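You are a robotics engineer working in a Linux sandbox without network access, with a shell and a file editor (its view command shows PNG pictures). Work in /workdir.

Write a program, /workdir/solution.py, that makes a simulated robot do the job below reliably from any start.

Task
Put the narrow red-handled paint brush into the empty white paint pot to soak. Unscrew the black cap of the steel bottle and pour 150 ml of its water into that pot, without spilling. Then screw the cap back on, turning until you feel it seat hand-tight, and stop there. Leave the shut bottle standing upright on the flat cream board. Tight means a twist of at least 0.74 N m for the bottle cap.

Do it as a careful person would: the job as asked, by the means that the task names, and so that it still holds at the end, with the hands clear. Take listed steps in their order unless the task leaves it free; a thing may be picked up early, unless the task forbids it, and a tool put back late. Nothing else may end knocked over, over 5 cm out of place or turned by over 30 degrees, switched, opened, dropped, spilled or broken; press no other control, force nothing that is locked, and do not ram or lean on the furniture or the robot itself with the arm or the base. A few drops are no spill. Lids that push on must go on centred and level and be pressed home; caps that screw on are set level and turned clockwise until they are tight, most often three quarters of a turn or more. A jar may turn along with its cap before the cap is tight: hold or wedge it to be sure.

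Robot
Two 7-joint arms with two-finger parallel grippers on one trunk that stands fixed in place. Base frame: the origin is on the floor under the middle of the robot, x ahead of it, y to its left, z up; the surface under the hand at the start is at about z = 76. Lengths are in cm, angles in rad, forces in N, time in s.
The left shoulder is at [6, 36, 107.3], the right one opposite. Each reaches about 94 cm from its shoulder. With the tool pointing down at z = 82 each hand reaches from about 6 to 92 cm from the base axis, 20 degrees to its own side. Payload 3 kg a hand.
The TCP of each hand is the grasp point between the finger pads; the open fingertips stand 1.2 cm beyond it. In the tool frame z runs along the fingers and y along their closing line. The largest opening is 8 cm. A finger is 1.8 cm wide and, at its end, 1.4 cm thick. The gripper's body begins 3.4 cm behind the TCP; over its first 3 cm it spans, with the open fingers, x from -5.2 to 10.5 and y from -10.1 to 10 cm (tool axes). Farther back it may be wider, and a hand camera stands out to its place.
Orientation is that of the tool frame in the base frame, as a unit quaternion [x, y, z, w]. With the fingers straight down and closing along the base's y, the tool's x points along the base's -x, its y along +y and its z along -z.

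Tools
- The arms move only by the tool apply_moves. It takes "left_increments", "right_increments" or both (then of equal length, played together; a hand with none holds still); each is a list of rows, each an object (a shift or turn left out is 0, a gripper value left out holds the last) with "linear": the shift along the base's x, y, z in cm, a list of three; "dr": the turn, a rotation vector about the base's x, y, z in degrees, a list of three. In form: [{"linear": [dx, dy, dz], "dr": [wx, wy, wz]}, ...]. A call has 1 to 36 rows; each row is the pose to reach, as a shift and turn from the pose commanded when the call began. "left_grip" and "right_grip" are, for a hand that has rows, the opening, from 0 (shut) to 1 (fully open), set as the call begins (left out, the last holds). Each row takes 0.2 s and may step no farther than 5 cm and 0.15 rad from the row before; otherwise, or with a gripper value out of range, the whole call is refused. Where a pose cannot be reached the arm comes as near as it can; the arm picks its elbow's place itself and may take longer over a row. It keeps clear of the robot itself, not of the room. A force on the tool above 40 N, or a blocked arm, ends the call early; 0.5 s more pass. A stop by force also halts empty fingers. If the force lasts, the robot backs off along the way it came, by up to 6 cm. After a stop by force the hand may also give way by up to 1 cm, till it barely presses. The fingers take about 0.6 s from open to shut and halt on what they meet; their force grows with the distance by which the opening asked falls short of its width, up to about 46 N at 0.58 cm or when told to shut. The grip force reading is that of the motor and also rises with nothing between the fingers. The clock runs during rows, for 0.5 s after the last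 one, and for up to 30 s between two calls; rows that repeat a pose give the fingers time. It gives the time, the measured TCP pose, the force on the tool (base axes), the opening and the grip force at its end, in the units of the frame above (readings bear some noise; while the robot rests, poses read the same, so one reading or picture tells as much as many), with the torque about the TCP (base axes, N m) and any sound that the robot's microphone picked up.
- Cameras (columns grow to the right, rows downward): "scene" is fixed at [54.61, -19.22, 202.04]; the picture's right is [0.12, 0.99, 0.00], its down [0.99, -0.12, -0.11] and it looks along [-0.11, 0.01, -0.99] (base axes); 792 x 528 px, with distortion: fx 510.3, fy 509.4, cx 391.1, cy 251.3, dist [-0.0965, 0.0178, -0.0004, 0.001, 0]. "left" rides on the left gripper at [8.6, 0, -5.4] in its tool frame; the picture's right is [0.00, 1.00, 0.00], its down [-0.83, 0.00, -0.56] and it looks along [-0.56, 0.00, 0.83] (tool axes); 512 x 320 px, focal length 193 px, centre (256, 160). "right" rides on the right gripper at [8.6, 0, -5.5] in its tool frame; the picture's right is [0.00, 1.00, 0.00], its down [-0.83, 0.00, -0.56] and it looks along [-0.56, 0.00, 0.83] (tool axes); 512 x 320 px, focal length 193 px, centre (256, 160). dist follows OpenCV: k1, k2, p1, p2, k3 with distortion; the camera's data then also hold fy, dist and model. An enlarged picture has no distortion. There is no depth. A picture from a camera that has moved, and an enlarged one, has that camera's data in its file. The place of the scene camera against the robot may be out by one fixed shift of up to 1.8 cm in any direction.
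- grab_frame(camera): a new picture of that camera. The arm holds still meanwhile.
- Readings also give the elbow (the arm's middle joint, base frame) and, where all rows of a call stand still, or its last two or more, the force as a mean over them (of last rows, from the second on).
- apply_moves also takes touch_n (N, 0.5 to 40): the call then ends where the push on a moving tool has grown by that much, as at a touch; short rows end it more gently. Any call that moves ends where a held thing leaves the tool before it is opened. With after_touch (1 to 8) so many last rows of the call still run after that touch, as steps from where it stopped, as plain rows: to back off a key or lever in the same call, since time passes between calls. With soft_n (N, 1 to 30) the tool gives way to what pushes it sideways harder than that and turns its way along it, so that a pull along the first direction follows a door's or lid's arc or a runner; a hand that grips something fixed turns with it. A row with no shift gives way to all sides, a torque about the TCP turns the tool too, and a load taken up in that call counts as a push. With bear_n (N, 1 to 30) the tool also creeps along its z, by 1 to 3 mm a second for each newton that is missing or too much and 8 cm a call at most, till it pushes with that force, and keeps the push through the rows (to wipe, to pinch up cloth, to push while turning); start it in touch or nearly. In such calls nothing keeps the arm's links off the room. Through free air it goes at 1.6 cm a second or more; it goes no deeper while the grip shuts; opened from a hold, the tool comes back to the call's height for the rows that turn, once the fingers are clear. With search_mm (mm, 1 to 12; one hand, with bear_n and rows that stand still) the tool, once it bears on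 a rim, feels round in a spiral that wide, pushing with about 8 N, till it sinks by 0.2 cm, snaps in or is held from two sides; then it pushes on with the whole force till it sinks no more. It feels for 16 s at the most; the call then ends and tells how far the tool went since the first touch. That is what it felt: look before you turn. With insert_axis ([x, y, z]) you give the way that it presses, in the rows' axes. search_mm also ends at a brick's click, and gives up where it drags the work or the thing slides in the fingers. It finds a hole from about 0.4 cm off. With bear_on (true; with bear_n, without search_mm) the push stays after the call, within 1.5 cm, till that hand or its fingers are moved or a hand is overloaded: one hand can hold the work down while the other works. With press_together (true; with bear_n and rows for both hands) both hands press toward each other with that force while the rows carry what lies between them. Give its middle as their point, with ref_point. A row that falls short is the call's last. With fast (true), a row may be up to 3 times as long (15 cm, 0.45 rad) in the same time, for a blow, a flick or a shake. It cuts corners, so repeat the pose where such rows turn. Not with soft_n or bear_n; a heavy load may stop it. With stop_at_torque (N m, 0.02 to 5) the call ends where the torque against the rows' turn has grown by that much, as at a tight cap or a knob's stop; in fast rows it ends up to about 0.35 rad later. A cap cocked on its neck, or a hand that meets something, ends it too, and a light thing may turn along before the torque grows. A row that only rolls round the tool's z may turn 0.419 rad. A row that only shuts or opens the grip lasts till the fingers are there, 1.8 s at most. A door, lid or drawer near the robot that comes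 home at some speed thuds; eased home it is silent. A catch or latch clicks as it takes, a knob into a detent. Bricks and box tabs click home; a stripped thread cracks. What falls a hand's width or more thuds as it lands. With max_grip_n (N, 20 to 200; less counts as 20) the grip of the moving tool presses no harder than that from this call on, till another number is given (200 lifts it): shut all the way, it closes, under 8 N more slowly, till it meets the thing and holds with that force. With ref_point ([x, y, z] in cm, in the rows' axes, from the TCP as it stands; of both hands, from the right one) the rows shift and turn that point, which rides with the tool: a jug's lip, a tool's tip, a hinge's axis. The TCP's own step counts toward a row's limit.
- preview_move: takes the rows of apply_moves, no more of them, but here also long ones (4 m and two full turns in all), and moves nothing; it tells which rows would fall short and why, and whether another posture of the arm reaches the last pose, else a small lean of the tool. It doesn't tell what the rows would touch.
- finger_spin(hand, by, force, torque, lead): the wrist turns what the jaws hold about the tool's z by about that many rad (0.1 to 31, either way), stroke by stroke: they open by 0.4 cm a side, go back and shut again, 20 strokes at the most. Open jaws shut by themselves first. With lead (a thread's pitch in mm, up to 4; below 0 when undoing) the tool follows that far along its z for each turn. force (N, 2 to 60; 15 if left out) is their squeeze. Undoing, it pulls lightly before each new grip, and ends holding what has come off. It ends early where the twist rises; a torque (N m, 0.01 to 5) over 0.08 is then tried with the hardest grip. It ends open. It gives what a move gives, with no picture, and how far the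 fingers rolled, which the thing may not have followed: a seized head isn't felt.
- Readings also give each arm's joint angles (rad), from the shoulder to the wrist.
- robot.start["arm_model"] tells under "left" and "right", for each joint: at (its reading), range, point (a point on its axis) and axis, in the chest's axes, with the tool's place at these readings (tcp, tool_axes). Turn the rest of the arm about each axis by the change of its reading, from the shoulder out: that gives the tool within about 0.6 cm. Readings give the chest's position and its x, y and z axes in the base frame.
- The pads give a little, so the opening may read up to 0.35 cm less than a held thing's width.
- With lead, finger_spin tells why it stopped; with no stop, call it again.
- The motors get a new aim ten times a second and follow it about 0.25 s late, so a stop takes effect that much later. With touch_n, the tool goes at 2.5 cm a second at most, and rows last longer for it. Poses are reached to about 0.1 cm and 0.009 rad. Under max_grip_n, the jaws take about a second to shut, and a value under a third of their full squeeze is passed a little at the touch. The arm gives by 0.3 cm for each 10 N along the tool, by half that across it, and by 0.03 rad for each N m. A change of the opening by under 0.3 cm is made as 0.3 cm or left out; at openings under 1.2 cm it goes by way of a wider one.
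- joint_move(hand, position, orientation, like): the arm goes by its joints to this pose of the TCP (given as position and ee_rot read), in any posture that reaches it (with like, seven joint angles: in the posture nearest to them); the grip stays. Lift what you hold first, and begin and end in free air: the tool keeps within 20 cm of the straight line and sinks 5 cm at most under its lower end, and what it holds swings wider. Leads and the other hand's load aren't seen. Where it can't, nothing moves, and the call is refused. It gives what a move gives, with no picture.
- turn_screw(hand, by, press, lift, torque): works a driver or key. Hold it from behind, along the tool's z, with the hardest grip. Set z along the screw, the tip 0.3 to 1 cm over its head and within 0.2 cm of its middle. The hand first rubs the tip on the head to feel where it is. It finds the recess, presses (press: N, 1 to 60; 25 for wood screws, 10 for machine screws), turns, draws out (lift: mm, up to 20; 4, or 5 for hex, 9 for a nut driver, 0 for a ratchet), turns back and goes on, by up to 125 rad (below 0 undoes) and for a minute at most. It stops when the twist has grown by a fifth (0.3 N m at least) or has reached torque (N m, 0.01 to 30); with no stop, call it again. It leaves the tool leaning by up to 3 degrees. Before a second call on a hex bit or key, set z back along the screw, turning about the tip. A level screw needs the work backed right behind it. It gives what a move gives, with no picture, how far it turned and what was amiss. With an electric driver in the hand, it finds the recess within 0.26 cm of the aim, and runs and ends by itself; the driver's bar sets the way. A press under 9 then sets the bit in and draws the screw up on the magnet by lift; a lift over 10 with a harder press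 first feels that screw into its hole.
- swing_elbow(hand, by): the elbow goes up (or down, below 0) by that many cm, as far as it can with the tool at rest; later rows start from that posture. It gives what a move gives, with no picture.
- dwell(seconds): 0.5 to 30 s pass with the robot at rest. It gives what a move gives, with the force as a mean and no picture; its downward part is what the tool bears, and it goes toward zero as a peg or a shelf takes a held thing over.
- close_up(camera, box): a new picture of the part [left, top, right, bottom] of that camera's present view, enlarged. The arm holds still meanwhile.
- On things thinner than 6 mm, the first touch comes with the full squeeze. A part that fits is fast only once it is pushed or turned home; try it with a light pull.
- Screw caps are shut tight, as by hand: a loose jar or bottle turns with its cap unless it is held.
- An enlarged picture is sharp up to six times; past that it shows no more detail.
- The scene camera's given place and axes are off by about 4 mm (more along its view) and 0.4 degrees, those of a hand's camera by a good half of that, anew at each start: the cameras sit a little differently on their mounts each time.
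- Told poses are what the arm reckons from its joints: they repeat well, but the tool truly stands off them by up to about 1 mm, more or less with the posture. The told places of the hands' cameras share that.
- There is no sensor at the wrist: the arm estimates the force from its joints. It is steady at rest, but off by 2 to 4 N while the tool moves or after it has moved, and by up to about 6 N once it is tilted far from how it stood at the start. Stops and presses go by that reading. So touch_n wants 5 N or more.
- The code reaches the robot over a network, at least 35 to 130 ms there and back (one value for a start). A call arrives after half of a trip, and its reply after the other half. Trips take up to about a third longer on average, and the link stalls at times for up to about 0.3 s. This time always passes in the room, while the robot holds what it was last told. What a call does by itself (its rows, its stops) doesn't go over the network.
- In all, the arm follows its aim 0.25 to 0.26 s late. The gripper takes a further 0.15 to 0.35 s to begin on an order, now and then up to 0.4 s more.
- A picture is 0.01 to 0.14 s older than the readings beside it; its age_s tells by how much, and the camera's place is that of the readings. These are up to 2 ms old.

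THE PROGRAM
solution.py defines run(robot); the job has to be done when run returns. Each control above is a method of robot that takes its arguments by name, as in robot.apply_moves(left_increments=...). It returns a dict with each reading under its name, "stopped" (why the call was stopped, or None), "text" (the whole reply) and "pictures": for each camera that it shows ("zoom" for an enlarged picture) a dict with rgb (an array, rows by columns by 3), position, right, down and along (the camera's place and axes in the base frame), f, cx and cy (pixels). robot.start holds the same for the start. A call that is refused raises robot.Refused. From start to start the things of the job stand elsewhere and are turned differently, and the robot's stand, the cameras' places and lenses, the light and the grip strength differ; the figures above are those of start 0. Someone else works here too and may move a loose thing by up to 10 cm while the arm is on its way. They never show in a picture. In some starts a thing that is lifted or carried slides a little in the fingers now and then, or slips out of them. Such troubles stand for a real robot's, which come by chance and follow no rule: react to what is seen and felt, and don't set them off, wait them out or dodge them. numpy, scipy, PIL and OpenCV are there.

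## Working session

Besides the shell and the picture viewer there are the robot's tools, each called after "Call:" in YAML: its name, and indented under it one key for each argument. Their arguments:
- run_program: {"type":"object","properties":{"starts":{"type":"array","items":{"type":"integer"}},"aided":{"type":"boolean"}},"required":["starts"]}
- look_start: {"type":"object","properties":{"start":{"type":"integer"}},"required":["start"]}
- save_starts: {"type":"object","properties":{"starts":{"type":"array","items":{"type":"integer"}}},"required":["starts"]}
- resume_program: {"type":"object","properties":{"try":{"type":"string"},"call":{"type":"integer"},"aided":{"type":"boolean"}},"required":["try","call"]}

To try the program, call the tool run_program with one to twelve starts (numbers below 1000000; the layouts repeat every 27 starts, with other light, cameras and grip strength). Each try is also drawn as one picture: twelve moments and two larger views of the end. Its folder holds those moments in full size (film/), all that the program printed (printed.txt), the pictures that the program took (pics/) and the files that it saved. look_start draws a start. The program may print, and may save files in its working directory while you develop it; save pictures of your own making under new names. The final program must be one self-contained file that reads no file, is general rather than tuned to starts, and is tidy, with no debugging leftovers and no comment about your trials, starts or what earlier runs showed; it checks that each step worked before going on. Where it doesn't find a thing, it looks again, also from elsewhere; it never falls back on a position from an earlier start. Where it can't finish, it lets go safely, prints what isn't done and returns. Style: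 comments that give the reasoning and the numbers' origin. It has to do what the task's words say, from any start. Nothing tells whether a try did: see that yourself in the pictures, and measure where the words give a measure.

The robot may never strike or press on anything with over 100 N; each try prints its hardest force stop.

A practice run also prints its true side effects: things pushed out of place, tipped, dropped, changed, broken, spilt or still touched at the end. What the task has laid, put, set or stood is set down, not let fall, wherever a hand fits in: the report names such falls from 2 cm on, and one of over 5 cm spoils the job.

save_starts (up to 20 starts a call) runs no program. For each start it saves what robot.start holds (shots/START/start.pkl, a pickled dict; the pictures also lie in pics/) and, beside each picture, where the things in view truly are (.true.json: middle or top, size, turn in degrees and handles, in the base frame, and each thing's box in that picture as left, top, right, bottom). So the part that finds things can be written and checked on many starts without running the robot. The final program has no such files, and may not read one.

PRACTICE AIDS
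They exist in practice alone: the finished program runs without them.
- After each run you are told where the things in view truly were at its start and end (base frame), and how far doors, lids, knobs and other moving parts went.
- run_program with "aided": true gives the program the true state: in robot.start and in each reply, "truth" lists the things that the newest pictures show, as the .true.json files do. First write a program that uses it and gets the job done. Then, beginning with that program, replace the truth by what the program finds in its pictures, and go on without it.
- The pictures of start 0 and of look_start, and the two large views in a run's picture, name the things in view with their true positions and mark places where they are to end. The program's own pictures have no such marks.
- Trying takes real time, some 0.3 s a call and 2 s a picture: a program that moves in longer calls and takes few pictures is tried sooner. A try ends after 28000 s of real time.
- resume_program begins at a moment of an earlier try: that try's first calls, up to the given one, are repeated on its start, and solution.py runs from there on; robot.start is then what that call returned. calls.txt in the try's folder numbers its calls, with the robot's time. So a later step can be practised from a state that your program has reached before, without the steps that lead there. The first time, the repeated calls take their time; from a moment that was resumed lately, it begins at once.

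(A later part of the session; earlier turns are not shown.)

```bash
cd /workdir; cat src/50_hand.py src/60_plan.py src/70_job.py
```

```text
# ------------------------------------------------------------------------------------- hands

NOTHING = np.zeros((0, 3))
# Corners of a shut finger on the tool's +y side, with a little to spare.
FINGER = np.array([[x, y, z] for x in (-1.0, 1.05)
                   for y, z in ((-0.15, 1.25), (1.55, 1.25), (-0.15, -0.9), (1.4, -3.6), (3.6, -3.6))])


class Hand:
    """Commands and readings of one arm."""

    def __init__(self, robot, name, readings):
        self.robot, self.name, self.readings = robot, name, readings
        self.arm = Arm(robot.start, name)
        self.other = None
        self.load = NOTHING                # points of what it holds, in the tool frame
        self.mount = np.zeros(3)           # error of its camera's told place, in the tool frame
        self.cloth = None                  # the cloth's tone in its camera
        self.aim = self.pose               # rows count from the pose last commanded

    def reading(self, key):
        return np.array(self.readings[f"{self.name}_{key}"], float)

    @property
    def pose(self):
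        return self.reading("position"), Rotation.from_quat(self.reading("ee_rot")).as_matrix()

    @property
    def joints(self):
        return self.reading("joint angles")

    @property
    def width(self):
        return float(self.reading("grip_width"))

    def call(self, control, **arguments):
        reply = getattr(self.robot, control)(**arguments)
        self.readings.update({key: value for key, value in reply.items() if key != "pictures"})
        return reply

    def rows(self, poses, **options):
        """Play poses as rows, 0.2 s each. Tells whether they ran to their end."""
        for first in range(0, len(poses), 36):
            chunk = poses[first:first + 36]
            place, tool = self.aim
            rows = [{"linear": (p - place).tolist(), "dr": np.degrees(turn_between(tool, r)).tolist()}
                    for p, r in chunk]
            reply = self.call("apply_moves", **{f"{self.name}_increments": rows}, **options)
            place, tool = self.aim = chunk[-1]
            # Under the loads of this job the arm gives by less than 1 cm and 0.12 rad.
            creeps = "bear_n" in options
            astray = (norm(self.pose[0] - place) > 1.0 and not creeps
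                      or norm(turn_between(self.pose[1], tool)) > 0.12)
            if reply["stopped"] or astray or creeps or "out of reach" in reply["text"]:
                self.aim = self.pose
            if reply["stopped"] or astray:
                return False
        return True

    def glide(self, *poses, step=3.0, swing=0.12, **options):
        """Go through poses on straight legs, by step and swing to the row."""
        return self.rows(between([self.aim, *poses], step, swing), **options)

    def shift(self, offset, **options):
        return self.glide((self.aim[0] + offset, self.aim[1]), **options)

    def feel(self, offset, force=6.0):
        """Creep until something is touched; tells whether it was. Stops come 0.25 s late, which
        at 0.15 cm to the row adds some 10 N. The force is only estimated, so a touch counts once
        it has come twice at the same place."""
        goal = self.aim[0] + offset, self.aim[1]
        for _ in range(4):
            start = self.pose[0]
            if self.glide(goal, step=0.15, touch_n=force):
                return False
            if norm(self.pose[0] - start) < 0.25:
                break
        return True

    def grip(self, opening):
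        """Set the opening in cm; asked for 0, the fingers squeeze what they meet at full force."""
        self.rows([self.aim] * 3, **{f"{self.name}_grip": opening / 8.0})
        return self.width

    def release(self, opening=8.0):
        self.load = NOTHING
        if abs(self.width - opening) > 0.2:
            self.grip(opening)

    def wait(self, seconds):
        self.call("dwell", seconds=float(seconds))

    def swing_to(self, joints):
        """Go straight through joint space, in pieces so short that the robot takes no other way."""
        start = self.joints
        count = int(np.ceil((np.abs(joints - start).max() - 0.02) / 0.9))
        if not count:
            return True
        postures = start + np.outer(np.arange(1, count + 1) / count, joints - start)
        for posture, place, tool in zip(postures, *self.arm.poses(postures)):
            try:
                reply = self.call("joint_move", hand=self.name, position=place.tolist(),
                                  orientation=Rotation.from_matrix(tool).as_quat().tolist(),
                                  like=posture.tolist())
            except self.robot.Refused:
                return False
            self.aim = self.pose
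            if reply["stopped"] or np.abs(self.joints - posture).max() > 0.3:
                return False
        return True

    def view(self, picture, bare=False):
        """A picture of its camera, rid of the mount's error and, unless bare, of the robot."""
        view, (place, tool) = View(picture), self.pose
        view.eye += tool @ self.mount
        if not bare:
            for side in (-1, 1):
                view.hide(place + (FINGER + [0, self.width / 2, 0]) * [1, side, 1] @ tool.T)
            view.hide(place + box_shell([-3, -10, -3.7], [1.8, 10, -3.6], 20) @ tool.T)
            view.hide(place + self.load @ tool.T)
            view.hide_balls(*self.other.bulk())
        return view if self.cloth is None else view.classify(self.cloth)

    def picture(self):
        return self.call("grab_frame", camera=self.name)["pictures"][self.name]

    def look(self, bare=False):
        return self.view(self.picture(), bare)

    def zoom(self, point, radius):
        """An enlarged picture that just holds a ball round a point; six times at the most."""
        place, tool = self.pose
        across, down, depth = (tool.T @ (point - place) - CAMERA_PLACE - self.mount) @ CAMERA_AXES
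        depth = max(depth, 1.0)
        middle = np.array([256, 160]) + 193 * np.array([across, down]) / depth
        stretch = np.hypot(1, down / depth)              # things look larger off the middle
        half = 5 * np.clip(np.ceil(193 * radius * stretch / depth / 5), 6, 32) * np.array([1.6, 1])
        middle = np.round(np.clip(middle, half, [512, 320] - half))
        box = np.round(np.concatenate([middle - half, middle + half])).astype(int).tolist()
        return self.view(self.call("close_up", camera=self.name, box=box)["pictures"]["zoom"], bare=True)

    def see_load(self):
        """An enlarged picture of what is between the fingers, and the tool's pose."""
        picture = self.call("close_up", camera=self.name, box=[128, 160, 384, 320])["pictures"]["zoom"]
        return self.view(picture, bare=True), *self.pose

    def hull(self, opening=None, load=None):
        """Points on the gripper, its fingers and its load, in the tool frame."""
        half = (self.width if opening is None else opening) / 2
        fingers = [[x, s * (half + out), z] for x in (-0.9, 0.9) for s in (-1, 1)
                   for out, z in ((1.4, 0.2), (2.2, -1.8))]
        return np.vstack([GRIPPER, fingers, self.load if load is None else load])

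    def bulk(self, joints=None, load=None):
        """Balls, as centres and radii, that cover the arm with its gripper and load."""
        joints = np.atleast_2d(self.joints if joints is None else joints)
        local = np.vstack([[[0, y, -7, 4.6] for y in (-7, -2.4, 2.4, 7)], [8.2, 0, -6.4, 3.2],
                           [[0, y, -1.2, 2.0] for y in (-4.6, 4.6)],
                           np.insert(self.load if load is None else load, 3, 0.5, axis=1)])
        places, tools = self.arm.poses(joints)
        centres = np.concatenate([self.arm.balls(joints),
                                  places[:, None] + local[:, :3] @ np.swapaxes(tools, 1, 2)], 1)
        return centres.reshape(-1, 3), np.tile(np.append(self.arm.radii, local[:, 3]), len(joints))


# ---------------------------------------------------------------------------------- planning

class World:
    """What is known of the table: the job's things as simple solids, the rest as a height map."""

    def __init__(self, shoulders):
        self.columns = [(shoulder, 9, shoulder[2]) for shoulder in shoulders]       # the arms' feet
        self.columns += [(np.array([-12.0, 0, 0]), 8, 250)]                         # the mast
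        self.poses = {}                    # (x, y, bearing) of the things that stand on the table
        self.handle = None                 # tip and end of the brush in the pot, from the pot's foot
        self.set_heights(np.full((len(GRID[0]), len(GRID[1])), CAP_TOP))

    def foot(self, thing):
        return on_table(self.poses[thing])

    def set_heights(self, heights):
        solid = GRID[2] - TABLE <= heights[..., None]
        self.room = (ndimage.distance_transform_edt(~solid) * CELL).astype(np.float32)

    def distance(self, points, skip=()):
        """From each point to the nearest thing that is not named in skip."""
        cells = (points - [axis[0] for axis in GRID]) / CELL
        room = ndimage.map_coordinates(self.room, np.moveaxis(cells, -1, 0), order=1, mode="nearest")
        for column, radius, top in self.columns:
            room = np.minimum(room, cylinder_distance(points, column, radius, top))
        for thing, radius, height in (("pot", POT_RIM, POT_HEIGHT), ("bottle", 3.5, CAP_TOP)):
            if thing in self.poses and thing not in skip:
                room = np.minimum(room, cylinder_distance(points, self.foot(thing), radius, TABLE + height))
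        if self.handle is not None:
            room = np.minimum(room, segment_distance(points - self.foot("pot"), *self.handle) - 1.3)
        return room

    def free_spots(self, radius, skip):
        """Places with so much bare cloth all round them. They lie no nearer to the table's front
        than the pot, the board or the bottle does, as the cloth hangs over that edge."""
        nearest = min(pose[0] for thing, pose in self.poses.items() if thing != "brush")
        spots = mesh(np.arange(nearest, 90, 4), np.arange(-40, 41, 4), [TABLE])
        over = spots[:, None] + np.vstack([circle(8) * radius / 2, circle(16) * radius]) + 3 * UP
        return spots[(self.distance(over, skip).min(1) > 2.5) & ~self.is_on_board(spots, radius)]

    def is_on_board(self, places, more=0.0):
        off = (places - self.foot("board")) @ turn(UP, self.poses["board"][2])
        return (np.abs(off[..., :2]) < BOARD_HALF + more).all(-1)


class Planner:
    """Plays motions of one hand through on the models, many alternatives at a time.

    A path is a list of poses joined by straight legs. Each gets a penalty: infinite where it is
    out of reach, or nearer than margin to an obstacle or than spare to a joint's stop; else it
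    grows as these come near."""

    def __init__(self, hand, world, skip=(), hull=None, other=None, margin=1.0, spare=0.05):
        self.hand, self.arm, self.world, self.skip = hand, hand.arm, world, skip
        self.margin, self.spare = margin, spare
        self.hull = hand.hull() if hull is None else hull
        self.other = hand.other.bulk() if other is None else other

    def clearance(self, joints):
        arm = self.arm
        places, tools = arm.poses(joints)
        points = np.concatenate([places[:, None] + self.hull @ np.swapaxes(tools, 1, 2),
                                 arm.balls(joints)], 1)
        radii = np.append(np.zeros(len(self.hull)), arm.radii + 0.5)
        fore = np.append(np.ones(len(self.hull), bool), arm.links >= 5)
        free = np.append(np.ones(len(self.hull), bool), arm.links > 1)
        room = self.world.distance(points[:, free], self.skip) - radii[free]
        own = points[:, len(self.hull):][:, arm.links == 1]
        body = norm(points[:, fore, None] - own[:, None]).min(2) - 7.5 - radii[fore]
        room = np.minimum(room.min(1), body.min(1))
        centres, sizes = self.other
        if len(sizes):
            squares = ((points ** 2).sum(2)[..., None] + (centres ** 2).sum(1) - 2 * points @ centres.T)
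            gaps = np.sqrt(np.maximum(squares, 0)) - sizes - radii[:, None]
            # The robot's own guard wants more room between the arms' links than this job has
            # between the two grippers.
            gaps[:, len(self.hull):] -= 2.0
            room = np.minimum(room, gaps.min((1, 2)))
        return room

    def follow(self, starts, paths):
        """Joints at the end of each path, and its penalty, when begun from the joints given."""
        joints = np.array(np.broadcast_to(starts, (len(paths), 7)))
        places = np.array([[p for p, _ in path] for path in paths])
        tools = np.array([[r for _, r in path] for path in paths])
        slack, room = np.full(len(paths), 9.0), np.full(len(paths), 99.0)
        place, tool = self.arm.poses(joints)
        for leg in range(places.shape[1]):
            live = np.flatnonzero((slack > self.spare) & (room > self.margin))
            if not len(live):
                break
            shift, spin = places[:, leg] - place, np.zeros((len(paths), 3))
            spin[live] = turn_between(tool[live], tools[live, leg])
            count = int(np.ceil(max(norm(shift[live]).max() / 4, norm(spin).max() / 0.22, 1e-6)))
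            for t in np.arange(1, count + 1) / count:
                turned = Rotation.from_rotvec(t * spin[live]).as_matrix() @ tool[live]
                joints[live], error = self.arm.solve((place + t * shift)[live], turned, joints[live], 3)
                near = np.where(error < 0.01, self.arm.slack(joints[live]), 0)
                slack[live] = np.minimum(slack[live], near)
                room[live] = np.minimum(room[live], self.clearance(joints[live]))
                live = live[(slack[live] > self.spare) & (room[live] > self.margin)]
                if not len(live):
                    break
            place, tool = places[:, leg], tools[:, leg]
        penalty = 4 * np.maximum(0.35 - slack, 0) + 0.4 * np.maximum(self.margin + 2.5 - room, 0)
        return joints, np.where((slack > self.spare) & (room > self.margin), penalty, np.inf)

    def enter(self, paths, costs=0.0, seeds=16, most=40):
        """Ways to go along the paths from any posture, the best first, as tuples of
        (cost, index of the path, joints at its start, joints at its end)."""
        arm, random = self.arm, np.random.default_rng(0)
        index = np.repeat(np.arange(len(paths)), seeds)
        places = np.array([path[0][0] for path in paths])[index]
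        tools = np.array([path[0][1] for path in paths])[index]
        # Guesses with the elbow up and the arm turned toward the place, and the present posture.
        joints = random.uniform([-0.5, -0.3, -0.7, 1.4, -2.2, 0.4, -3.2],
                                [0.5, 0.8, 0.7, 2.5, 2.2, 1.9, 1.7], (len(index), 7))
        joints[:, 0] -= arm.side * bearing(places - arm.shoulder) + 0.8 * joints[:, 2]
        joints[::seeds] = self.hand.joints
        near = norm(places - arm.shoulder) < 96
        if not near.any():
            return []
        joints, error = arm.solve(places[near], tools[near], joints[near], 18)
        good = (error < 0.01) & (arm.slack(joints) > self.spare)
        index, joints = index[near][good], joints[good]
        _, distinct = np.unique(np.column_stack([index, np.round(joints / 0.5)]), axis=0,
                                return_index=True)
        index, joints = index[distinct], joints[distinct]
        if not len(index):
            return []
        ends, penalty = self.follow(joints, [paths[i] for i in index])
        # Twisted upper arms sweep wide, and long ways through joint space take time.
        penalty += (np.broadcast_to(costs, len(paths))[index] + 0.25 * joints[:, 2] ** 2
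                    + 0.06 * norm(joints - self.hand.joints))
        order = [k for k in np.argsort(penalty)[:most] if np.isfinite(penalty[k])]
        return [(penalty[k], index[k], joints[k], ends[k]) for k in order]

    def route(self, goal, attempt):
        """Postures that lead to the goal on free straight legs through joint space, or None."""
        start, random = self.hand.joints, np.random.default_rng(attempt)
        ends = self.clearance(np.array([start, goal]))
        t = np.linspace(0, 1, 17)[1:-1]
        # Near its ends a way need not be freer than the ends themselves are.
        need = np.minimum(4.0, np.minimum(ends[0] - 0.3 + 8 * t, ends[1] - 0.3 + 8 * (1 - t)))

        def free(corners):
            lengths = np.cumsum([0, *norm(np.diff(corners, axis=0))])
            dense = np.linspace(0, 1, int(lengths[-1] / 0.1) + 3)[1:-1]
            way = np.array([np.interp(dense * lengths[-1], lengths, c) for c in corners.T]).T
            return (self.clearance(way) > np.interp(dense, t, need)).all()

        if not attempt and free(np.array([start, goal])):
            return [goal]
        lift = np.array([0, -0.45, 0, -0.2, 0, 0.5, 0])          # raises the hand
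        for spread in np.linspace(0.1, 1.0, 250):
            vias = start + np.outer([0.15, 0.85], goal - start) + random.uniform(0, 2 * spread) * lift
            vias += spread * (random.normal(0, 0.5, 7) + random.normal(0, 0.2, (2, 7)))
            vias = np.clip(vias, self.arm.low + 0.1, self.arm.high - 0.1)
            if free(np.vstack([start, vias, goal])):
                return [*vias, goal]
        return None

    def travel(self, goal):
        """Really go to a posture. Tells whether the arm got there."""
        for attempt in range(4):
            route = self.route(goal, attempt)
            if route is not None and all(self.hand.swing_to(posture) for posture in route):
                return True
        return False


# ------------------------------------------------------------------------ keeping an eye on it

# Lowest scores that count as found. Other things on the table fit these outlines less well.
SURE = {"pot": 0.5, "bottle": 0.5, "board": 0.58, "brush": 0.68}


class Bench:
    """The two hands, the cameras and what they have found."""

    def __init__(self, robot):
        readings = dict(robot.start)
        self.left, self.right = self.hands = [Hand(robot, name, readings) for name in ("left", "right")]
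        self.left.other, self.right.other = self.right, self.left
        self.world = World([hand.arm.shoulder for hand in self.hands])
        self.scene_cloth = None
        views = [self.scene(robot.start["pictures"]["scene"])]
        views += [hand.view(robot.start["pictures"][hand.name]) for hand in self.hands]
        tones = [view.cloth_tone() for view in views]
        views = [view.classify(tone) for view, tone in zip(views, tones) if tone is not None]
        self.edge = table_edges(views)[0] if views else 25.0

    def scene(self, picture=None):
        view = View(picture or self.left.call("grab_frame", camera="scene")["pictures"]["scene"])
        view.doubt = 1.5
        for hand in self.hands:
            view.hide_balls(*hand.bulk())
        return view if self.scene_cloth is None else view.classify(self.scene_cloth)

    def go(self, hand, poses, costs=0.0):
        """Bring a hand to the best of these poses by a free way. Tells whether it got there."""
        planner = Planner(hand, self.world)
        ways = planner.enter([[pose] for pose in poses], costs)
        return any(planner.travel(joints) for _, _, joints, _ in ways[:3])

    def park(self, hand, variant=0):
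        """High up on its own side, where its camera has the table in view. From over the front
        edge, tall things show against the cloth and not against the pale floor."""
        ahead, aside = [(4, 32), (22, 14), (12, 52)][variant % 3]
        side = hand.arm.side
        poses = [camera_pose(np.array([min(self.edge + ahead, 58) + more, side * aside - 4, 134]),
                             np.array([self.edge + 36, side * aside * 0.7 - 4, TABLE]), 0.0)
                 for more in (0, 5, 10)]
        return self.go(hand, poses, [0, 1, 2])

    def survey(self, things):
        """Find things anywhere on the table and map the rest of it, with both hands empty."""
        for variant in range(3):
            views = []
            for hand in self.hands:
                self.park(hand, variant)
            for hand in self.hands:
                picture = hand.picture()
                if hand.cloth is None:
                    error, score = camera_error(View(picture), *hand.pose)
                    hand.mount = error if score > 0.35 else hand.mount
                    hand.cloth = hand.view(picture).cloth_tone()
                views += [hand.view(picture)] if hand.cloth is not None else []
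            view = self.scene()
            self.scene_cloth = view.cloth_tone() if self.scene_cloth is None else self.scene_cloth
            views += [view.classify(self.scene_cloth)] if self.scene_cloth is not None else []
            if not views:
                continue
            self.edge, back = table_edges(views)
            found = {thing: find(thing, views, self.edge) for thing in things}
            found = {thing: pose for thing, (pose, score) in found.items() if score > SURE[thing]}
            self.world.poses.update(found)
            things = [thing for thing in things if thing not in found]
            if not variant or found:
                self.map_clutter(views, back)
            if not things:
                return
        raise GiveUp(f"cannot see the {' or the '.join(things)}")

    def map_clutter(self, views, back):
        """The job's things are cut out of the map with some room to spare, as they may be moved."""
        poses = self.world.poses
        flat = {"board": mesh([-11, 11], [-15, 15], [0, 1.2]), "brush": mesh([-12, 12], [-2, 2], [0, 1.5])}
        tall = {"pot": lathe([(POT_RIM + 1, 0), (POT_RIM + 1, POT_HEIGHT + 1)]),
                "bottle": lathe([(BOTTLE_RADIUS + 1.5, 0), (BOTTLE_RADIUS + 1.5, CAP_TOP)])}
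        heights = clutter_heights(views, *[[laid(bodies[thing], poses[thing]) for thing in bodies if thing in poses]
                                           for bodies in (flat, tall)])
        cells = mesh(GRID[0], GRID[1]).reshape(*heights.shape, 2)
        for thing, radius in (("pot", POT_RIM + 2.5), ("bottle", BOTTLE_RADIUS + 3.5)):
            if thing in poses:
                heights[norm(cells - poses[thing][:2]) < radius] = 0
        heights[GRID[0] < self.edge + 3] = 0
        heights[GRID[0] > max(back, self.edge + 65) + 3] = 99        # the wall behind the table
        self.world.set_heights(heights)

    def locate(self, thing, hand):
        """Look at a thing again, with this hand's camera and, if that won't do, with the others.
        Gives how far it is from where it was thought to be; infinite if it is not seen. It takes
        all cameras to believe that it has moved, while a poor fit shows that it is still there."""
        old, views, unsure = self.world.poses[thing], [], np.inf
        for look in (hand.look, hand.other.look, self.scene):
            views.append(look())
            pose, score = find(thing, views, self.edge, old)
            shift = shift_of(thing, old, pose)
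            if score > SURE[thing] and (shift < 2.5 or len(views) == 3):
                self.world.poses[thing] = pose
                return shift
            if score > 0.7 * SURE[thing] and shift < 1.2:
                unsure = shift
        return unsure

    def way_has_changed(self, hand, thing):
        """Whether a tall thing near the hand, other than the one it is after, has been moved."""
        near = [other for other in ("pot", "bottle") if other != thing and other in self.world.poses
                and norm((self.world.foot(other) - hand.pose[0])[:2]) < 30]
        return any(2.5 < self.locate(other, hand) < np.inf for other in near)

    def see_brush_in_pot(self):
        """Find the pot and, leaning in it, the brush. Tells whether the brush is there."""
        views = [self.left.look(), self.right.look(), self.scene()]
        pose, score = find("pot", views, self.edge, self.world.poses["pot"])
        if score > SURE["pot"]:
            self.world.poses["pot"] = pose
        ends, score = find_leaning_brush(views, self.world.foot("pot"))
        if score > 0.55:
            self.world.handle = ends - self.world.foot("pot")
        return score > 0.55

    def check_pot(self, hand):
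        """Tells whether the pot with the brush is still where it was."""
        if self.locate("pot", hand) < 1.5:
            return True
        self.see_brush_in_pot()
        return False
```

```bash
cd /workdir; cat src/72_brush.py src/74_moves.py src/76_gauge.py
```

```text
# --------------------------------------------------------------------------------- the brush

BRUSH = mesh(np.linspace(-BRUSH_HALF, BRUSH_HALF, 9), [-1.3, 1.3], [0.6])
# Grips as (place along the brush, lean of the tool toward the handle's end, camera's bearing).
# Only the last 5 cm of the handle stay outside the pot. The camera meets the table at 0.37 rad.
SOAK_GRIPS = [(-8.5, lean, camera) for lean in (0.3, 0.15, 0.0, -0.15) for camera in (0.0, np.pi)]
SHIFT_GRIPS = [(place, lean, camera) for place in (-7.0, 0.0, 3.5) for lean in (-0.3, 0.0, 0.3)
               for camera in (0.0, np.pi)]


def grip_on_brush(grip):
    """The tool's pose in the brush's frame, with the fingertips 0.3 cm above the table."""
    place, lean, camera = grip
    return np.array([place, 0, 0.75 + 0.5 * abs(lean)]), turn([0, 1, 0], -lean) @ downward(camera)


def holding_brush(middle, axes, grip):
    place, tool = grip_on_brush(grip)
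    return middle + axes @ place, axes @ tool


def pick_path(pose, grip):
    place, tool = holding_brush(on_table(pose, BRUSH_LEVEL), turn(UP, pose[2]), grip)
    return [(place + height * UP, tool) for height in (11, 5, 0)]


def soak_path(pot, side, roll, grip):
    """Straight down, already leaning toward side as it will rest: at 52 degrees with its tip
    3.6 cm off the middle, the brush ends 0.4 cm from both the floor and the rim."""
    axes = turn(UP, side + np.pi) @ turn([0, 1, 0], np.radians(52)) @ turn([1, 0, 0], roll)
    tip = pot - 3.6 * heading(side) + (POT_FLOOR + 0.6) * UP
    place, tool = holding_brush(tip - BRUSH_HALF * axes[:, 0], axes, grip)
    return [(place + offset, tool) for offset in (15 * UP, 2 * UP, 0, -7 * tool[:, 2] + 2 * UP)]


def best_per_path(ways):
    best = {}
    for way in ways:
        best.setdefault(way[1], way)
    return best


class BrushWork:
    """Stands the brush in the pot, bristles down."""

    def __init__(self, bench):
        self.bench, self.world = bench, bench.world

    def planner(self, hand):
        return Planner(hand, self.world, hull=hand.hull(5.0, NOTHING), margin=0.5)

    def picks(self, hand, pose, grips):
        paths = [pick_path(pose, grip) for grip in grips]
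        return best_per_path(self.planner(hand).enter(paths, most=500))

    def soaks(self, hand, grip):
        """The handle is best left pointing away from the right arm, which will bring the bottle.
        Rolled onto its edge, the brush can be put into a pot that is otherwise too far off."""
        pot = self.world.foot("pot")
        for rolls in ([0.0], [-0.9, -0.5, 0.5, 0.9]):
            leans = mesh(np.arange(12) * np.pi / 6, rolls)
            costs = 0.5 * np.abs(wrap(leans[:, 0] - bearing(pot - self.bench.right.arm.shoulder)))
            paths = [soak_path(pot, *lean, grip) for lean in leans]
            ways = self.planner(hand).enter(paths, costs + 2 * np.abs(leans[:, 1]), seeds=8)
            if ways:
                return [(cost, leans[index], joints) for cost, index, joints, _ in ways]
        return []

    def plan(self, pose):
        """(hand, grip, posture to begin from) to take the brush as it lies right into the pot."""
        options = []
        for hand in self.bench.hands:
            for index, (cost, _, joints, _) in self.picks(hand, pose, SOAK_GRIPS).items():
                grip = SOAK_GRIPS[index]
                options += [(cost + more, hand, grip, joints) for more, _, _ in self.soaks(hand, grip)[:1]]
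        return min(options, key=lambda option: option[0])[1:] if options else None

    def pick(self, hand, grip, joints):
        """Look twice on the way down, since the brush may have been moved meanwhile."""
        if not Planner(hand, self.world).travel(joints) or self.bench.way_has_changed(hand, "brush"):
            return False
        hand.grip(5.0)
        for stage in (1, 2):
            if self.bench.locate("brush", hand) > 2.5:
                hand.shift(6 * (stage - 1) * UP)
                return False
            path = pick_path(self.world.poses["brush"], grip)
            hand.glide((path[stage][0] + (stage - 1) * UP, path[stage][1]), step=2.0)
        hand.glide(path[2], step=0.3, touch_n=8.0)
        held = 1.0 < hand.grip(0.0) < 3.0
        if held:
            place, tool = grip_on_brush(grip)
            hand.load = (BRUSH - place) @ tool
            held = hand.glide(path[1], path[0], step=2.0) and hand.width > 1.0
        if not held:
            hand.release(5.0)
            hand.glide(path[0])
        return held

    def put_in(self, hand, grip):
        for _ in range(4):
            way = next((way for way in self.soaks(hand, grip)[:3] if hand.width > 1.0
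                        and Planner(hand, self.world).travel(way[2])), None)
            if way is None or hand.width < 1.0:
                return False
            if self.bench.locate("pot", hand) > 2.0 or self.bench.way_has_changed(hand, "pot"):
                continue
            above, near, inside, away = soak_path(self.world.foot("pot"), *way[1], grip)
            if hand.glide(above) and hand.glide(near, step=0.5, touch_n=6.0):
                hand.feel(inside[0] - near[0])
                hand.release(4.5)
                hand.glide(away, (away[0] + 8 * UP, away[1]), step=1.5)
                return True
            hand.glide(above)
        return False

    def lay_down(self, hand, grip, poses):
        """Lay the held brush at the first of these poses that it can be brought to."""
        for pose in poses:
            path = pick_path(pose, grip)
            ways = self.planner(hand).enter([path])
            if ways and Planner(hand, self.world).travel(ways[0][2]):
                hand.glide((path[2][0] + 2 * UP, path[2][1]), step=1.5)
                hand.feel(-2 * UP)
                hand.release(5.0)
                hand.glide(path[0])
                self.world.poses["brush"] = pose
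                return True
        return False

    def resting_poses(self, hand):
        """Free places for the brush, those first that both this hand and the one nearest to the
        pot reach with ease."""
        spots, pot = self.world.free_spots(6.0, ()), self.world.foot("pot")
        nearest = min(self.bench.hands, key=lambda hand: norm(hand.arm.shoulder - pot))
        effort = [np.abs(norm((spots - user.arm.shoulder)[:, :2]) - 55) for user in (hand, nearest)]
        spots = spots[np.argsort(np.max(effort, 0))[:24:2]]
        poses = [spot * FLAT + angle * UP for spot in spots for angle in np.arange(8) * np.pi / 4]
        return [pose for pose in poses if self.world.distance(laid(BRUSH + 3 * UP, pose)).min() > 3]

    def bring_nearer(self):
        """The handle's end is out of reach: take the brush wherever it can be, and lay it better."""
        old = self.world.poses["brush"]
        options = [(way[0], hand, SHIFT_GRIPS[index], way[2]) for hand in self.bench.hands
                   for index, way in self.picks(hand, old, SHIFT_GRIPS).items()]
        for _, hand, grip, joints in sorted(options, key=lambda option: option[0])[:4]:
            good = list(itertools.islice((pose for pose in self.resting_poses(hand)
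                                          if self.picks(hand, pose, [grip]) and self.plan(pose)), 3))
            if good:
                if self.pick(hand, grip, joints):
                    self.lay_down(hand, grip, good + [old])
                return
        raise GiveUp("the brush cannot be brought to the pot")

    def run(self):
        for _ in range(8):
            plan = self.plan(self.world.poses["brush"])
            if plan is None:
                self.bring_nearer()
            elif self.pick(*plan):
                hand, grip, _ = plan
                if not self.put_in(hand, grip) and hand.width > 1.0:
                    self.lay_down(hand, grip, [self.world.poses["brush"], *self.resting_poses(hand)])
            for hand in self.bench.hands:
                if len(hand.load) and hand.width > 1.0:
                    raise GiveUp("no place for the brush can be reached")
                hand.release()
                self.bench.park(hand)
            if self.bench.see_brush_in_pot():
                del self.world.poses["brush"]
                return
            self.bench.survey(["brush", "pot", "bottle"])
        raise GiveUp("the brush does not stay in the pot")


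# ------------------------------------------------------------------- ways of moving the bottle

BEARINGS = np.arange(18) * np.pi / 9


def side_grip(foot, angle):
    return foot + GRIP_HEIGHT * UP - SHORT * heading(angle), sideways(angle)


def held_bottle(profile, top):
    """Points on the held bottle in the tool frame. Its lowest 1.5 cm are left out, as these
    are meant to touch."""
    heights = np.linspace(1.5, top, 13)
    place, tool = side_grip(np.zeros(3), 0.0)
    return (lathe(zip(np.interp(heights, *profile), heights), 8) - place) @ tool


OPEN_BOTTLE = held_bottle(BOTTLE_PROFILE, MOUTH)
SHUT_BOTTLE = held_bottle(([CAP_BAND, CAP_TOP], [BOTTLE_RADIUS, 1.0]), CAP_TOP)
HELD_CAP = (CAP[::4] - CAP_GRIP * UP) @ downward(0.0)


def approach_path(foot, angle):
    place, tool = side_grip(foot, angle)
    return [(place - back * tool[:, 2] + up * UP, tool) for back, up in ((13, 4), (7, 0), (0, 0))]


def carry_path(start, goal, height):
    """Up, over and down with the bottle upright and its foot at that height. The pose halfway
    settles which way round the hand turns."""
    top = (TABLE + GRIP_HEIGHT + height) * UP
    halfway = turn(turn_between(start[1], goal[1]), 0.5) @ start[1]
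    return [(start[0] * FLAT + top, start[1]), ((start[0] + goal[0]) / 2 * FLAT + top, halfway),
            (goal[0] * FLAT + top, goal[1]), goal]


CARRY_HEIGHTS = (4.0, 11.0, 20.0)        # over the board, the hand over the pot, over everything


def cap_path(foot, angle):
    """Down onto the cap, a little clockwise (for the last of the tightening) and half a turn back."""
    place = foot + CAP_GRIP * UP
    turned = [(place, downward(angle + share * np.pi)) for share in (0, -0.1, 0.5, 1)]
    return [(place + 9 * UP, downward(angle))] + turned


def tipped_bottle(lip, toward, hand_side, tilt):
    """The tool pose that has the bottle tipped toward a bearing, with its lip at a place."""
    axis = np.cos(tilt) * UP + np.sin(tilt) * heading(toward)
    down = np.cos(tilt) * heading(toward) - np.sin(tilt) * UP
    tool = frame(heading(toward + hand_side * np.pi / 2), axis)
    return lip - NECK_RADIUS * down - (MOUTH - GRIP_HEIGHT) * axis - SHORT * tool[:, 2], tool


def lip_height(back, tilt):
    """The least height of the lip at which bottle and gripper stay 2 cm off the pot and the bottle's
    foot 4 cm off the table."""
    for height in np.arange(POT_HEIGHT + 2, 45, 0.25):
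        place, tool = tipped_bottle(np.array([-back, 0, height]), 0.0, 1, tilt)
        points = place + np.vstack([GRIPPER, OPEN_BOTTLE]) @ tool.T
        if cylinder_distance(points, np.zeros(3), POT_RIM, POT_HEIGHT).min() > 2 and points[:, 2].min() > 5.4:
            return height


# The lip's way. Even a full bottle holds its water up to 50 degrees. While the lip is high it
# stays short of the pot's middle, as the stream curves forward. Near level the whole neck is over
# the pot, so that what runs back along it drips in too.
TILTS = np.radians([0, 25, 50, 60, 70, 80, 90, 106])
LIP_BACK = [17.0, 10.0, 3.0, 2.5, 1.5, -0.5, -0.5, -0.5]
LIP_HEIGHT = [lip_height(back, tilt) for back, tilt in zip(LIP_BACK, TILTS)]


def pour_pose(pot, toward, hand_side, tilt):
    lip = pot - np.interp(tilt, TILTS, LIP_BACK) * heading(toward) + np.interp(tilt, TILTS, LIP_HEIGHT) * UP
    return tipped_bottle(lip, toward, hand_side, tilt)


def watch_point(pot, side, reach):
    """From 26 degrees off the pot's axis the foot of half its wall shows over the near rim."""
    return pot + reach * (0.44 * heading(side) + 0.9 * UP)


def watch_pose(pot, side, roll, reach):
    """The camera is aimed so that the pot shows above the held cap, in the upper part of the picture."""
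    eye = watch_point(pot, side, reach)
    along = unit(pot + 5 * UP - eye)
    down = unit(np.cross(along, np.cross(heading(side + roll) - 0.3 * UP, along)))
    return camera_pose(eye, eye + along + 0.25 * down, side + roll)


# ------------------------------------------------------------------------ measuring the water

WANTED = 150.0            # ml
POT_TAPER = 0.09          # by which the pot's inner radius grows with height


def capacity(tilt):
    """What the bottle can hold at a tilt, in ml: its inside below the lip, in cubes of 2.5 mm."""
    points = mesh(*[np.arange(-3.125, 3.2, 0.25)] * 2, np.arange(0.4, MOUTH, 0.25))
    radius = np.interp(points[:, 2], [SHOULDER, NECK_FOOT], [BOTTLE_RADIUS, NECK_RADIUS]) - 0.2
    points = points[norm(points[:, :2]) < radius] - [BORE, 0, MOUTH]
    return (points[:, 2] * np.cos(tilt) < points[:, 0] * np.sin(tilt)).sum() * 0.25 ** 3


def pot_volume(level):
    top = POT_FLOOR_RADIUS + POT_TAPER * level
    return np.pi / 3 * level * (POT_FLOOR_RADIUS ** 2 + POT_FLOOR_RADIUS * top + top ** 2)


def far_wall(pot, eye, levels, count):
    """Points on the pot's wall opposite a camera. Below level 0 they run on over the floor."""
    ways = heading(bearing(pot - eye) + np.linspace(-1.1, 1.1, count))
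    levels = np.asarray(levels)[:, None, None]
    radii = POT_FLOOR_RADIUS + levels * np.where(levels > 0, POT_TAPER, 0.7)
    return pot + radii * ways + (POT_FLOOR + np.maximum(levels, 0)) * UP


def unhidden(points, eye, centres, radii):
    """Which points a camera sees past these balls."""
    rays = unit(points - eye)
    along = rays @ (centres - eye).T
    return (norm(centres - eye) ** 2 - along ** 2 > radii ** 2).all(-1)


def brush_balls(world):
    tip, end = world.handle + world.foot("pot")
    return np.linspace(tip, end, 20), np.full(20, 1.6)


class Gauge:
    """Reads the water in the pot with a camera that stands still.

    The far wall is unrolled into a strip, level against bearing. Water is lighter and bluer than
    the shaded wall, so the strip drops at the water line, where that of the empty pot does not."""

    STEP = 0.02
    LEVELS = np.arange(-1.0, 4.0, STEP)

    def __init__(self, hand, world):
        view = hand.zoom(world.foot("pot") + 8 * UP, 10.0)
        self.hand, (self.foot, self.score) = hand, refine_pot(view, world.foot("pot"))
        self.points = far_wall(self.foot, view.eye, self.LEVELS, 180)
        in_sight = unhidden(far_wall(self.foot, view.eye, [0.0, 2.0], 30), view.eye, *brush_balls(world))
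        self.in_sight = in_sight.all(0)
        self.empty = self.strip()

    def pot_has_stayed(self):
        foot, score = refine_pot(self.hand.zoom(self.foot + 8 * UP, 10.0), self.foot)
        LOG('stayed', foot - self.foot, score, self.score)
        return norm(foot - self.foot) < 0.5 and score > 0.4 * self.score

    def strip(self):
        view = self.hand.zoom(self.points[0].mean(0), 6.0)
        colours = np.log(view.sample(view.rgb, self.points) + 4)
        tones = colours.mean(2) + colours[..., 2] - colours[..., 0]
        tones = np.nan_to_num(tones.reshape(len(self.LEVELS), 30, 6).mean(2)[:, self.in_sight])
        return tones - np.median(tones[self.LEVELS > 3.0])             # the exposure varies

    def read(self):
        """The volume in ml; 0 while the floor is still mostly dry."""
        strip = self.strip()
        change = strip - self.empty
        if np.median(change[(self.LEVELS > -0.5) & (self.LEVELS < 0)]) < 0.2:
            return 0.0
        drops = -ndimage.gaussian_filter1d([strip, change], 4, axis=1, order=1, mode="nearest").max(0)
        # Waves bend the line by up to 4 mm. Its rough level is settled first, by all bearings.
        votes = ndimage.maximum_filter1d(np.clip(drops, 0, 0.04), 10, axis=0).mean(1)
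        rough = self.LEVELS[ndimage.gaussian_filter1d(votes, 6).argmax()]
        near = np.abs(self.LEVELS - rough) < 0.4
        levels = np.sort(self.LEVELS[near][drops[near].argmax(0)])
        quarter = len(levels) // 4
        return pot_volume(max(levels[quarter:len(levels) - quarter].mean(), 0.0))
```

```bash
cd /workdir; cat src/78_bottle.py
```

```text
# -------------------------------------------------------------------------------- the bottle

NOBODY = NOTHING, []      # the bulk of an arm that will make way
MOST_SAG = 2.0            # slid further down, the bottle brings the gripper too near to the pot


class Bottle:
    """Holds and carries the bottle. The holder has it from the side, the turner works its cap.
    While the cap is worked the bottle stands on the table, which keeps it upright."""

    def __init__(self, bench):
        self.bench, self.world = bench, bench.world
        self.holder = self.turner = None
        self.stand = None                  # the holder's pose with the bottle on the table
        self.lifted = self.moved = False
        self.sag = 0.0                     # how far the bottle has slid down in the fingers
        self.tried = []                    # hands and bearings with which taking it has failed

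    # ---- planning

    def grips(self, hand, foot, most):
        """Ways to take the bottle from the side, as (cost, bearing, first and last joints)."""
        planner = Planner(hand, self.world, skip=["bottle"], hull=hand.hull(8.0, NOTHING))
        costs = sum(np.abs(wrap(BEARINGS - angle)) < 0.5 for user, angle in self.tried if user is hand)
        ways = planner.enter([approach_path(foot, angle) for angle in BEARINGS], costs, 12, most)
        return [(cost, BEARINGS[index], first, last) for cost, index, first, last in ways]

    def carrier(self, hand, load, **options):
        return Planner(hand, self.world, skip=["bottle"], hull=hand.hull(6.5, load), **options)

    def turns(self, hand, foot, angles, holder_bulk, costs=0.0):
        planner = Planner(hand, self.world, skip=["bottle"], hull=hand.hull(8.0, NOTHING), other=holder_bulk)
        ways = planner.enter([cap_path(foot, angle) for angle in angles], costs, seeds=10)
        return [(cost, angles[index], first, last) for cost, index, first, last in ways]

    def pours(self, hand, joints, wary):
        """Ways to pour, from the bottle held in this posture, as (cost, toward, hand side, path)."""
        pot, start = self.world.foot("pot"), [part[0] for part in hand.arm.poses(joints[None])]
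        options = [(toward, side, height) for toward in BEARINGS for side in (-1, 1) for height in CARRY_HEIGHTS
                   if abs(wrap(toward + side * np.pi / 2 - bearing(start[1][:, 2]))) < 2.4]
        paths = [carry_path(start, pour_pose(pot, toward, side, 0.0), height)
                 + [pour_pose(pot, toward, side, tilt) for tilt in TILTS[1:]] for toward, side, height in options]
        planner = self.carrier(hand, OPEN_BOTTLE, other=NOBODY, **({"margin": 1.6, "spare": 0.13} if wary else {}))
        _, costs = planner.follow(joints, paths)
        costs += [0.02 * height + 0.15 * norm(turn_between(start[1], path[3][1]))
                  for (_, _, height), path in zip(options, paths)]
        return [(costs[k], *options[k][:2], paths[k]) for k in np.argsort(costs) if np.isfinite(costs[k])]

    def watches(self, hand, joints, toward, path, wary):
        """Postures from which the turner sees into the pot and is clear of the holder's whole way."""
        postures = [joints]
        for pose in path:
            postures.append(hand.arm.solve(pose[0][None], pose[1][None], postures[-1][None], 8)[0][0])
        planner = Planner(hand.other, self.world, skip=["bottle"], hull=hand.other.hull(5.0, HELD_CAP),
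                          other=hand.bulk(np.array(postures[1:]), OPEN_BOTTLE[::3]), margin=2.5 + wary)
        pot, poses, costs = self.world.foot("pot"), [], []
        in_the_way = [np.concatenate(parts) for parts in
                      zip(hand.bulk(np.array(postures[-3:]), OPEN_BOTTLE), brush_balls(self.world))]
        for side, reach in mesh(toward + np.linspace(-2.1, 2.1, 13), [34, 42]):
            eye = watch_point(pot, side, reach)
            seen = unhidden(far_wall(pot, eye, [0.0, 2.0], 20), eye, *in_the_way).all(0).mean()
            for roll in (0, np.pi / 2, np.pi, -np.pi / 2) if seen > 0.4 else ():
                poses.append(watch_pose(pot, side, roll, reach))
                # The cap is better not held right over the pot, in case it should slip.
                costs.append(3 * (1 - seen) + 0.04 * (reach - 34) + 0.1 * max(12 - norm((poses[-1][0] - pot)[:2]), 0))
        return planner.enter([[pose] for pose in poses], costs, seeds=4) if poses else []

    def plan_pour(self, hand, joints, wary=False):
        """A wary plan has so much to spare that it still holds if things stand 1 cm otherwise."""
        for cost, toward, side, path in self.pours(hand, joints, wary)[:4]:
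            watches = self.watches(hand, joints, toward, path, wary)
            if watches:
                return cost + watches[0][0], toward, side, path, [way[2] for way in watches[:3]]
        return None

    def plan_hold(self, foot, wary):
        """(holder, bearing, posture to begin from) of a grip that serves the cap and the pour."""
        for hand in (self.bench.right, self.bench.left):
            if not self.turns(hand.other, foot, BEARINGS[::3], NOBODY):
                continue
            options = []
            for cost, angle, first, last in self.grips(hand, foot, 14):
                turns = self.turns(hand.other, foot, BEARINGS[::3], hand.bulk(last, NOTHING))
                pour = turns and self.plan_pour(hand, last, wary)
                if pour:
                    options.append((cost + turns[0][0] + pour[0], hand, angle, first))
                if len(options) >= 5:
                    break
            if options:
                return min(options, key=lambda option: option[0])[1:]
        return None

    def plan_carry(self, hand, joints, foot, load, angles=None):
        """(cost, path) to stand the held bottle at a place and draw the open hand back, or None."""
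        start = [part[0] for part in hand.arm.poses(joints[None])]
        ahead = bearing(start[1][:, 2])
        angles = ahead + np.linspace(-2.8, 2.8, 17) if angles is None else angles
        options = [(angle, height) for angle in angles for height in CARRY_HEIGHTS]
        paths = [carry_path(start, side_grip(foot + UP, angle), height) for angle, height in options]
        ends, costs = self.carrier(hand, load).follow(joints, paths)
        good = np.flatnonzero(np.isfinite(costs))
        if not len(good):
            return None
        backs = [approach_path(foot, options[k][0])[::-1] for k in good]
        costs = costs[good] + self.carrier(hand, NOTHING).follow(ends[good], backs)[1]
        costs += [0.02 * options[k][1] + 0.15 * abs(wrap(options[k][0] - ahead)) for k in good]
        return (costs.min(), paths[good[costs.argmin()]]) if np.isfinite(costs.min()) else None

    def plan_move(self, feet):
        """The first of these places that the bottle can be carried to and the grip for it, or Nones."""
        grips = [(hand, grip) for hand in self.bench.hands
                 for grip in self.grips(hand, self.world.foot("bottle"), 10)]
        for foot in feet:
            plans = [self.plan_carry(hand, last, foot, SHUT_BOTTLE) for hand, (*_, last) in grips]
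            options = [(cost + plan[0], hand, angle, first)
                       for (hand, (cost, angle, first, _)), plan in zip(grips, plans) if plan]
            if options:
                return foot, min(options, key=lambda option: option[0])[1:]
        return None, None

    def plan_work(self):
        """Where to bring the bottle first (None if both hands can work on it as it stands) and the
        grip to take. The arms work best at some 58 cm from their shoulders."""
        foot, spots = self.world.foot("bottle"), self.world.free_spots(9.0, ["bottle"])
        reach = np.array([norm((spots - hand.arm.shoulder)[:, :2]) for hand in self.bench.hands])
        spots = spots[np.argsort(np.abs(reach - 58).max(0) + 0.1 * norm(spots - foot))][:30:3]
        for wary in (True, False)[self.moved:]:
            spot, grip = None, self.plan_hold(foot, wary)
            if grip is None:
                spot, grip = self.plan_move(spot for spot in spots if self.plan_hold(spot, wary))
            if grip:
                return spot, grip
        raise GiveUp("there is no place where both hands can work on the bottle")

    # ---- holding and carrying

    def shift_by_edges(self, hand):
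        """Like Bench.locate, for the bottle right in front of the open hand."""
        old = self.world.foot("bottle")
        foot, score = bottle_ahead(hand.look(bare=True), old)
        LOG('ahead', foot - old, round(score, 2), TRUE.get('steel bottle') and foot[:2] - TRUE['steel bottle']['centre'][:2])
        if score < 0.5:
            return np.inf
        self.world.poses["bottle"] = foot * FLAT
        return norm(foot - old)

    def shift_by_colour(self, hand):
        return self.bench.locate("bottle", hand)

    def take(self, hand, angle, joints):
        """Look twice on the way in, since the bottle may have been moved meanwhile. From close by
        it has little cloth behind it, so that its edges tell more than its colour."""
        hand.release()
        self.tried.append((hand, angle))
        if not Planner(hand, self.world).travel(joints) or self.bench.way_has_changed(hand, "bottle"):
            return False
        back, looks = hand.aim, [self.shift_by_colour, self.shift_by_edges]
        for stage in (1, 2):
            if next(filter(np.isfinite, (look(hand) for look in looks)), np.inf) > 2.5:
                hand.glide(back)
                return False
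            looks.reverse()
            pose = approach_path(self.world.foot("bottle"), angle)[stage]
            arrived = hand.glide(pose, step=2.0) if stage == 1 else hand.glide(pose, step=0.4, touch_n=6.0)
        if arrived and abs(hand.grip(0.0) - 2 * BOTTLE_RADIUS) < 0.5:
            hand.load = SHUT_BOTTLE
            self.holder, self.turner, self.stand = hand, hand.other, hand.aim
            self.lifted, self.sag, self.tried = False, 0.0, []
            del self.world.poses["bottle"]
            return True
        hand.release()
        hand.glide(back)
        return False

    def is_held(self):
        return self.holder is not None and abs(self.holder.width - 2 * BOTTLE_RADIUS) < 0.5

    def held_foot(self):
        place, tool = self.holder.pose
        return place + SHORT * tool[:, 2] - GRIP_HEIGHT * tool[:, 0]

    def move(self, poses, swing=0.1):
        """Poses are planned for a sound grip. The hand keeps higher by what the bottle has slid."""
        self.lifted = True
        return self.holder.glide(*[(place + self.sag * tool[:, 0], tool) for place, tool in poses],
                                 step=2.5, swing=swing)

    def see_sag(self):
        """It can only slide further. Past 8.5 cm the fingers close in on the shoulder and the neck."""
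        hand = self.holder
        if hand.width < 2 * NECK_RADIUS - 0.6:
            raise GiveUp("the bottle has left the fingers")
        sag, score = bottle_sag(hand.look(bare=True), *hand.pose, np.clip(self.sag - 1, 0, 8))
        LOG('sag', sag, round(score, 2), TRUE.get('steel bottle') and round(2.9 - self.holder.pose[1][:, 0] @ (TRUE['steel bottle']['centre'] - self.holder.pose[0]), 2))
        self.sag = 11.0 if not self.is_held() else sag if score > 0.55 else self.sag
        return self.sag

    def regrip(self):
        """Stand the bottle down right where it is, if there is room, and grip it afresh. The
        fingers stay close round it meanwhile, so that it cannot topple."""
        hand = self.holder
        low = on_table(hand.aim[0], GRIP_HEIGHT), hand.aim[1]
        planner = self.carrier(hand, hand.load, margin=0.3, spare=0.02)
        if np.isinf(planner.follow(hand.joints, [[low]])[1][0]):
            return False
        gap = hand.aim[0][2] - low[0][2] - self.sag
        if gap > 3:
            hand.shift((2 - gap) * UP, step=0.5, touch_n=8.0)
        hand.feel(low[0] - 0.5 * UP - hand.aim[0])
        LOG('regrip', hand.pose[0] - low[0])
        hand.grip(2 * BOTTLE_RADIUS + 0.8)
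        hand.glide(low, step=0.8)
        hand.grip(0.0)
        self.lifted, self.sag = False, 0.0
        return self.is_held()

    def carry(self, path, most_sag=MOST_SAG):
        """In short stretches, with a look at the grip after each, so that a bottle that has slid
        down to the table is not dragged over it. Tells whether it came along."""
        place, tool = self.holder.aim
        for pose in between([(place - self.sag * tool[:, 0], tool), *path], 12.0, 0.7):
            arrived = self.move([pose])
            for _ in range(3):
                if self.see_sag() <= MOST_SAG or not self.regrip():
                    break
                arrived = self.move([pose])
            if self.sag > most_sag or not arrived:
                return False
        return True

    def lower(self, pose):
        """Feel for the surface that is meant to be 1 cm under this pose. Tells whether it is met."""
        if self.move([(pose[0] + UP, pose[1])]):
            self.lifted = not self.holder.feel(-(3.5 + self.sag) * UP)
        return self.is_held() and not self.lifted

    def let_go(self):
        hand, foot = self.holder, self.held_foot()
        self.world.poses["bottle"], self.holder = foot * FLAT, None
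        hand.release()
        hand.glide(*approach_path(foot + 0.2 * UP, bearing(hand.aim[1][:, 2]))[1::-1], step=1.5)

    def way_to(self, feet):
        """The path that brings the held bottle to the first of these places that it can reach."""
        plans = (self.plan_carry(self.holder, self.holder.joints, foot, self.holder.load) for foot in feet)
        return next((plan[1] for plan in plans if plan), None)

    def find_again(self):
        for hand in self.bench.hands:
            self.bench.park(hand)
        if np.isinf(self.bench.locate("bottle", self.bench.right)):
            self.bench.survey(["bottle"])

    def hold(self):
        """Take hold of the bottle so that it can be opened and poured from."""
        for _ in range(8):
            self.find_again()
            self.bench.check_pot(self.bench.left)
            spot, grip = self.plan_work()
            if not self.take(*grip):
                continue
            if spot is not None:
                path = self.way_to([spot])
                self.moved = bool(path) and self.carry(path[:-1]) and self.lower(path[-1])
                self.put_back_if_lifted()
            elif self.plan_pour(self.holder, self.holder.joints):
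                return
            self.let_go()
        raise GiveUp("cannot take hold of the bottle")

    def put_back(self):
        """Stand the bottle where it stood, and grip it afresh, as it may have slid in the fingers."""
        hand, (place, tool) = self.holder, self.stand
        foot, angles = on_table(place + SHORT * tool[:, 2]), [bearing(tool[:, 2])]
        plan = self.plan_carry(hand, hand.joints, foot, hand.load, angles)
        if plan is None and self.bench.park(self.turner):
            plan = self.plan_carry(hand, hand.joints, foot, hand.load, angles)
        if not (plan and self.carry(plan[1][:-1], np.inf) and self.regrip()):
            raise GiveUp("the bottle cannot be stood on the table again")

    def put_back_if_lifted(self):
        if self.is_held() and self.lifted:
            self.put_back()

    def board_spots(self):
        """The board's middle, then places that still leave 2.5 cm of board all round the bottle."""
        return laid(mesh([0, -4, 4], [0, -8, 8], [BOARD_TOP]), self.world.poses["board"])

    def stands_on_board(self):
        """Steel hardly shows against the cream board, so it is the black cap that is looked for."""
        bench, pose = self.bench, self.world.poses["bottle"]
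        bench.locate("board", self.turner)
        views = [bench.left.look(), bench.right.look(), bench.scene()]
        scores = [fit_body(view, view.dark, CAP + BOARD_TOP * UP, pose, 1.2 + view.doubt)[1] for view in views]
        LOG('on board', np.array(scores), pose - self.world.poses["board"])
        return max(scores) > 0.4 and self.world.is_on_board(on_table(pose), -BOTTLE_RADIUS)

    def put_away(self):
        """The board is looked at again from right over it, where the arm no longer hides it."""
        self.bench.park(self.turner)
        self.bench.locate("board", self.turner)
        for _ in range(6):
            if self.holder is None:
                self.find_again()
                _, grip = self.plan_move(self.board_spots())
                if grip is None:
                    raise GiveUp("the board is out of reach")
                if not self.take(*grip):
                    continue
            path = self.way_to(self.board_spots())
            if path and self.carry(path[:-1]):
                if 2.0 < self.bench.locate("board", self.turner) < np.inf:
                    continue
                self.lower(path[-1])
            self.put_back_if_lifted()
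            self.let_go()
            for hand in self.bench.hands:
                self.bench.park(hand)
            if self.stands_on_board():
                return
        raise GiveUp("the bottle does not get onto the board")
```

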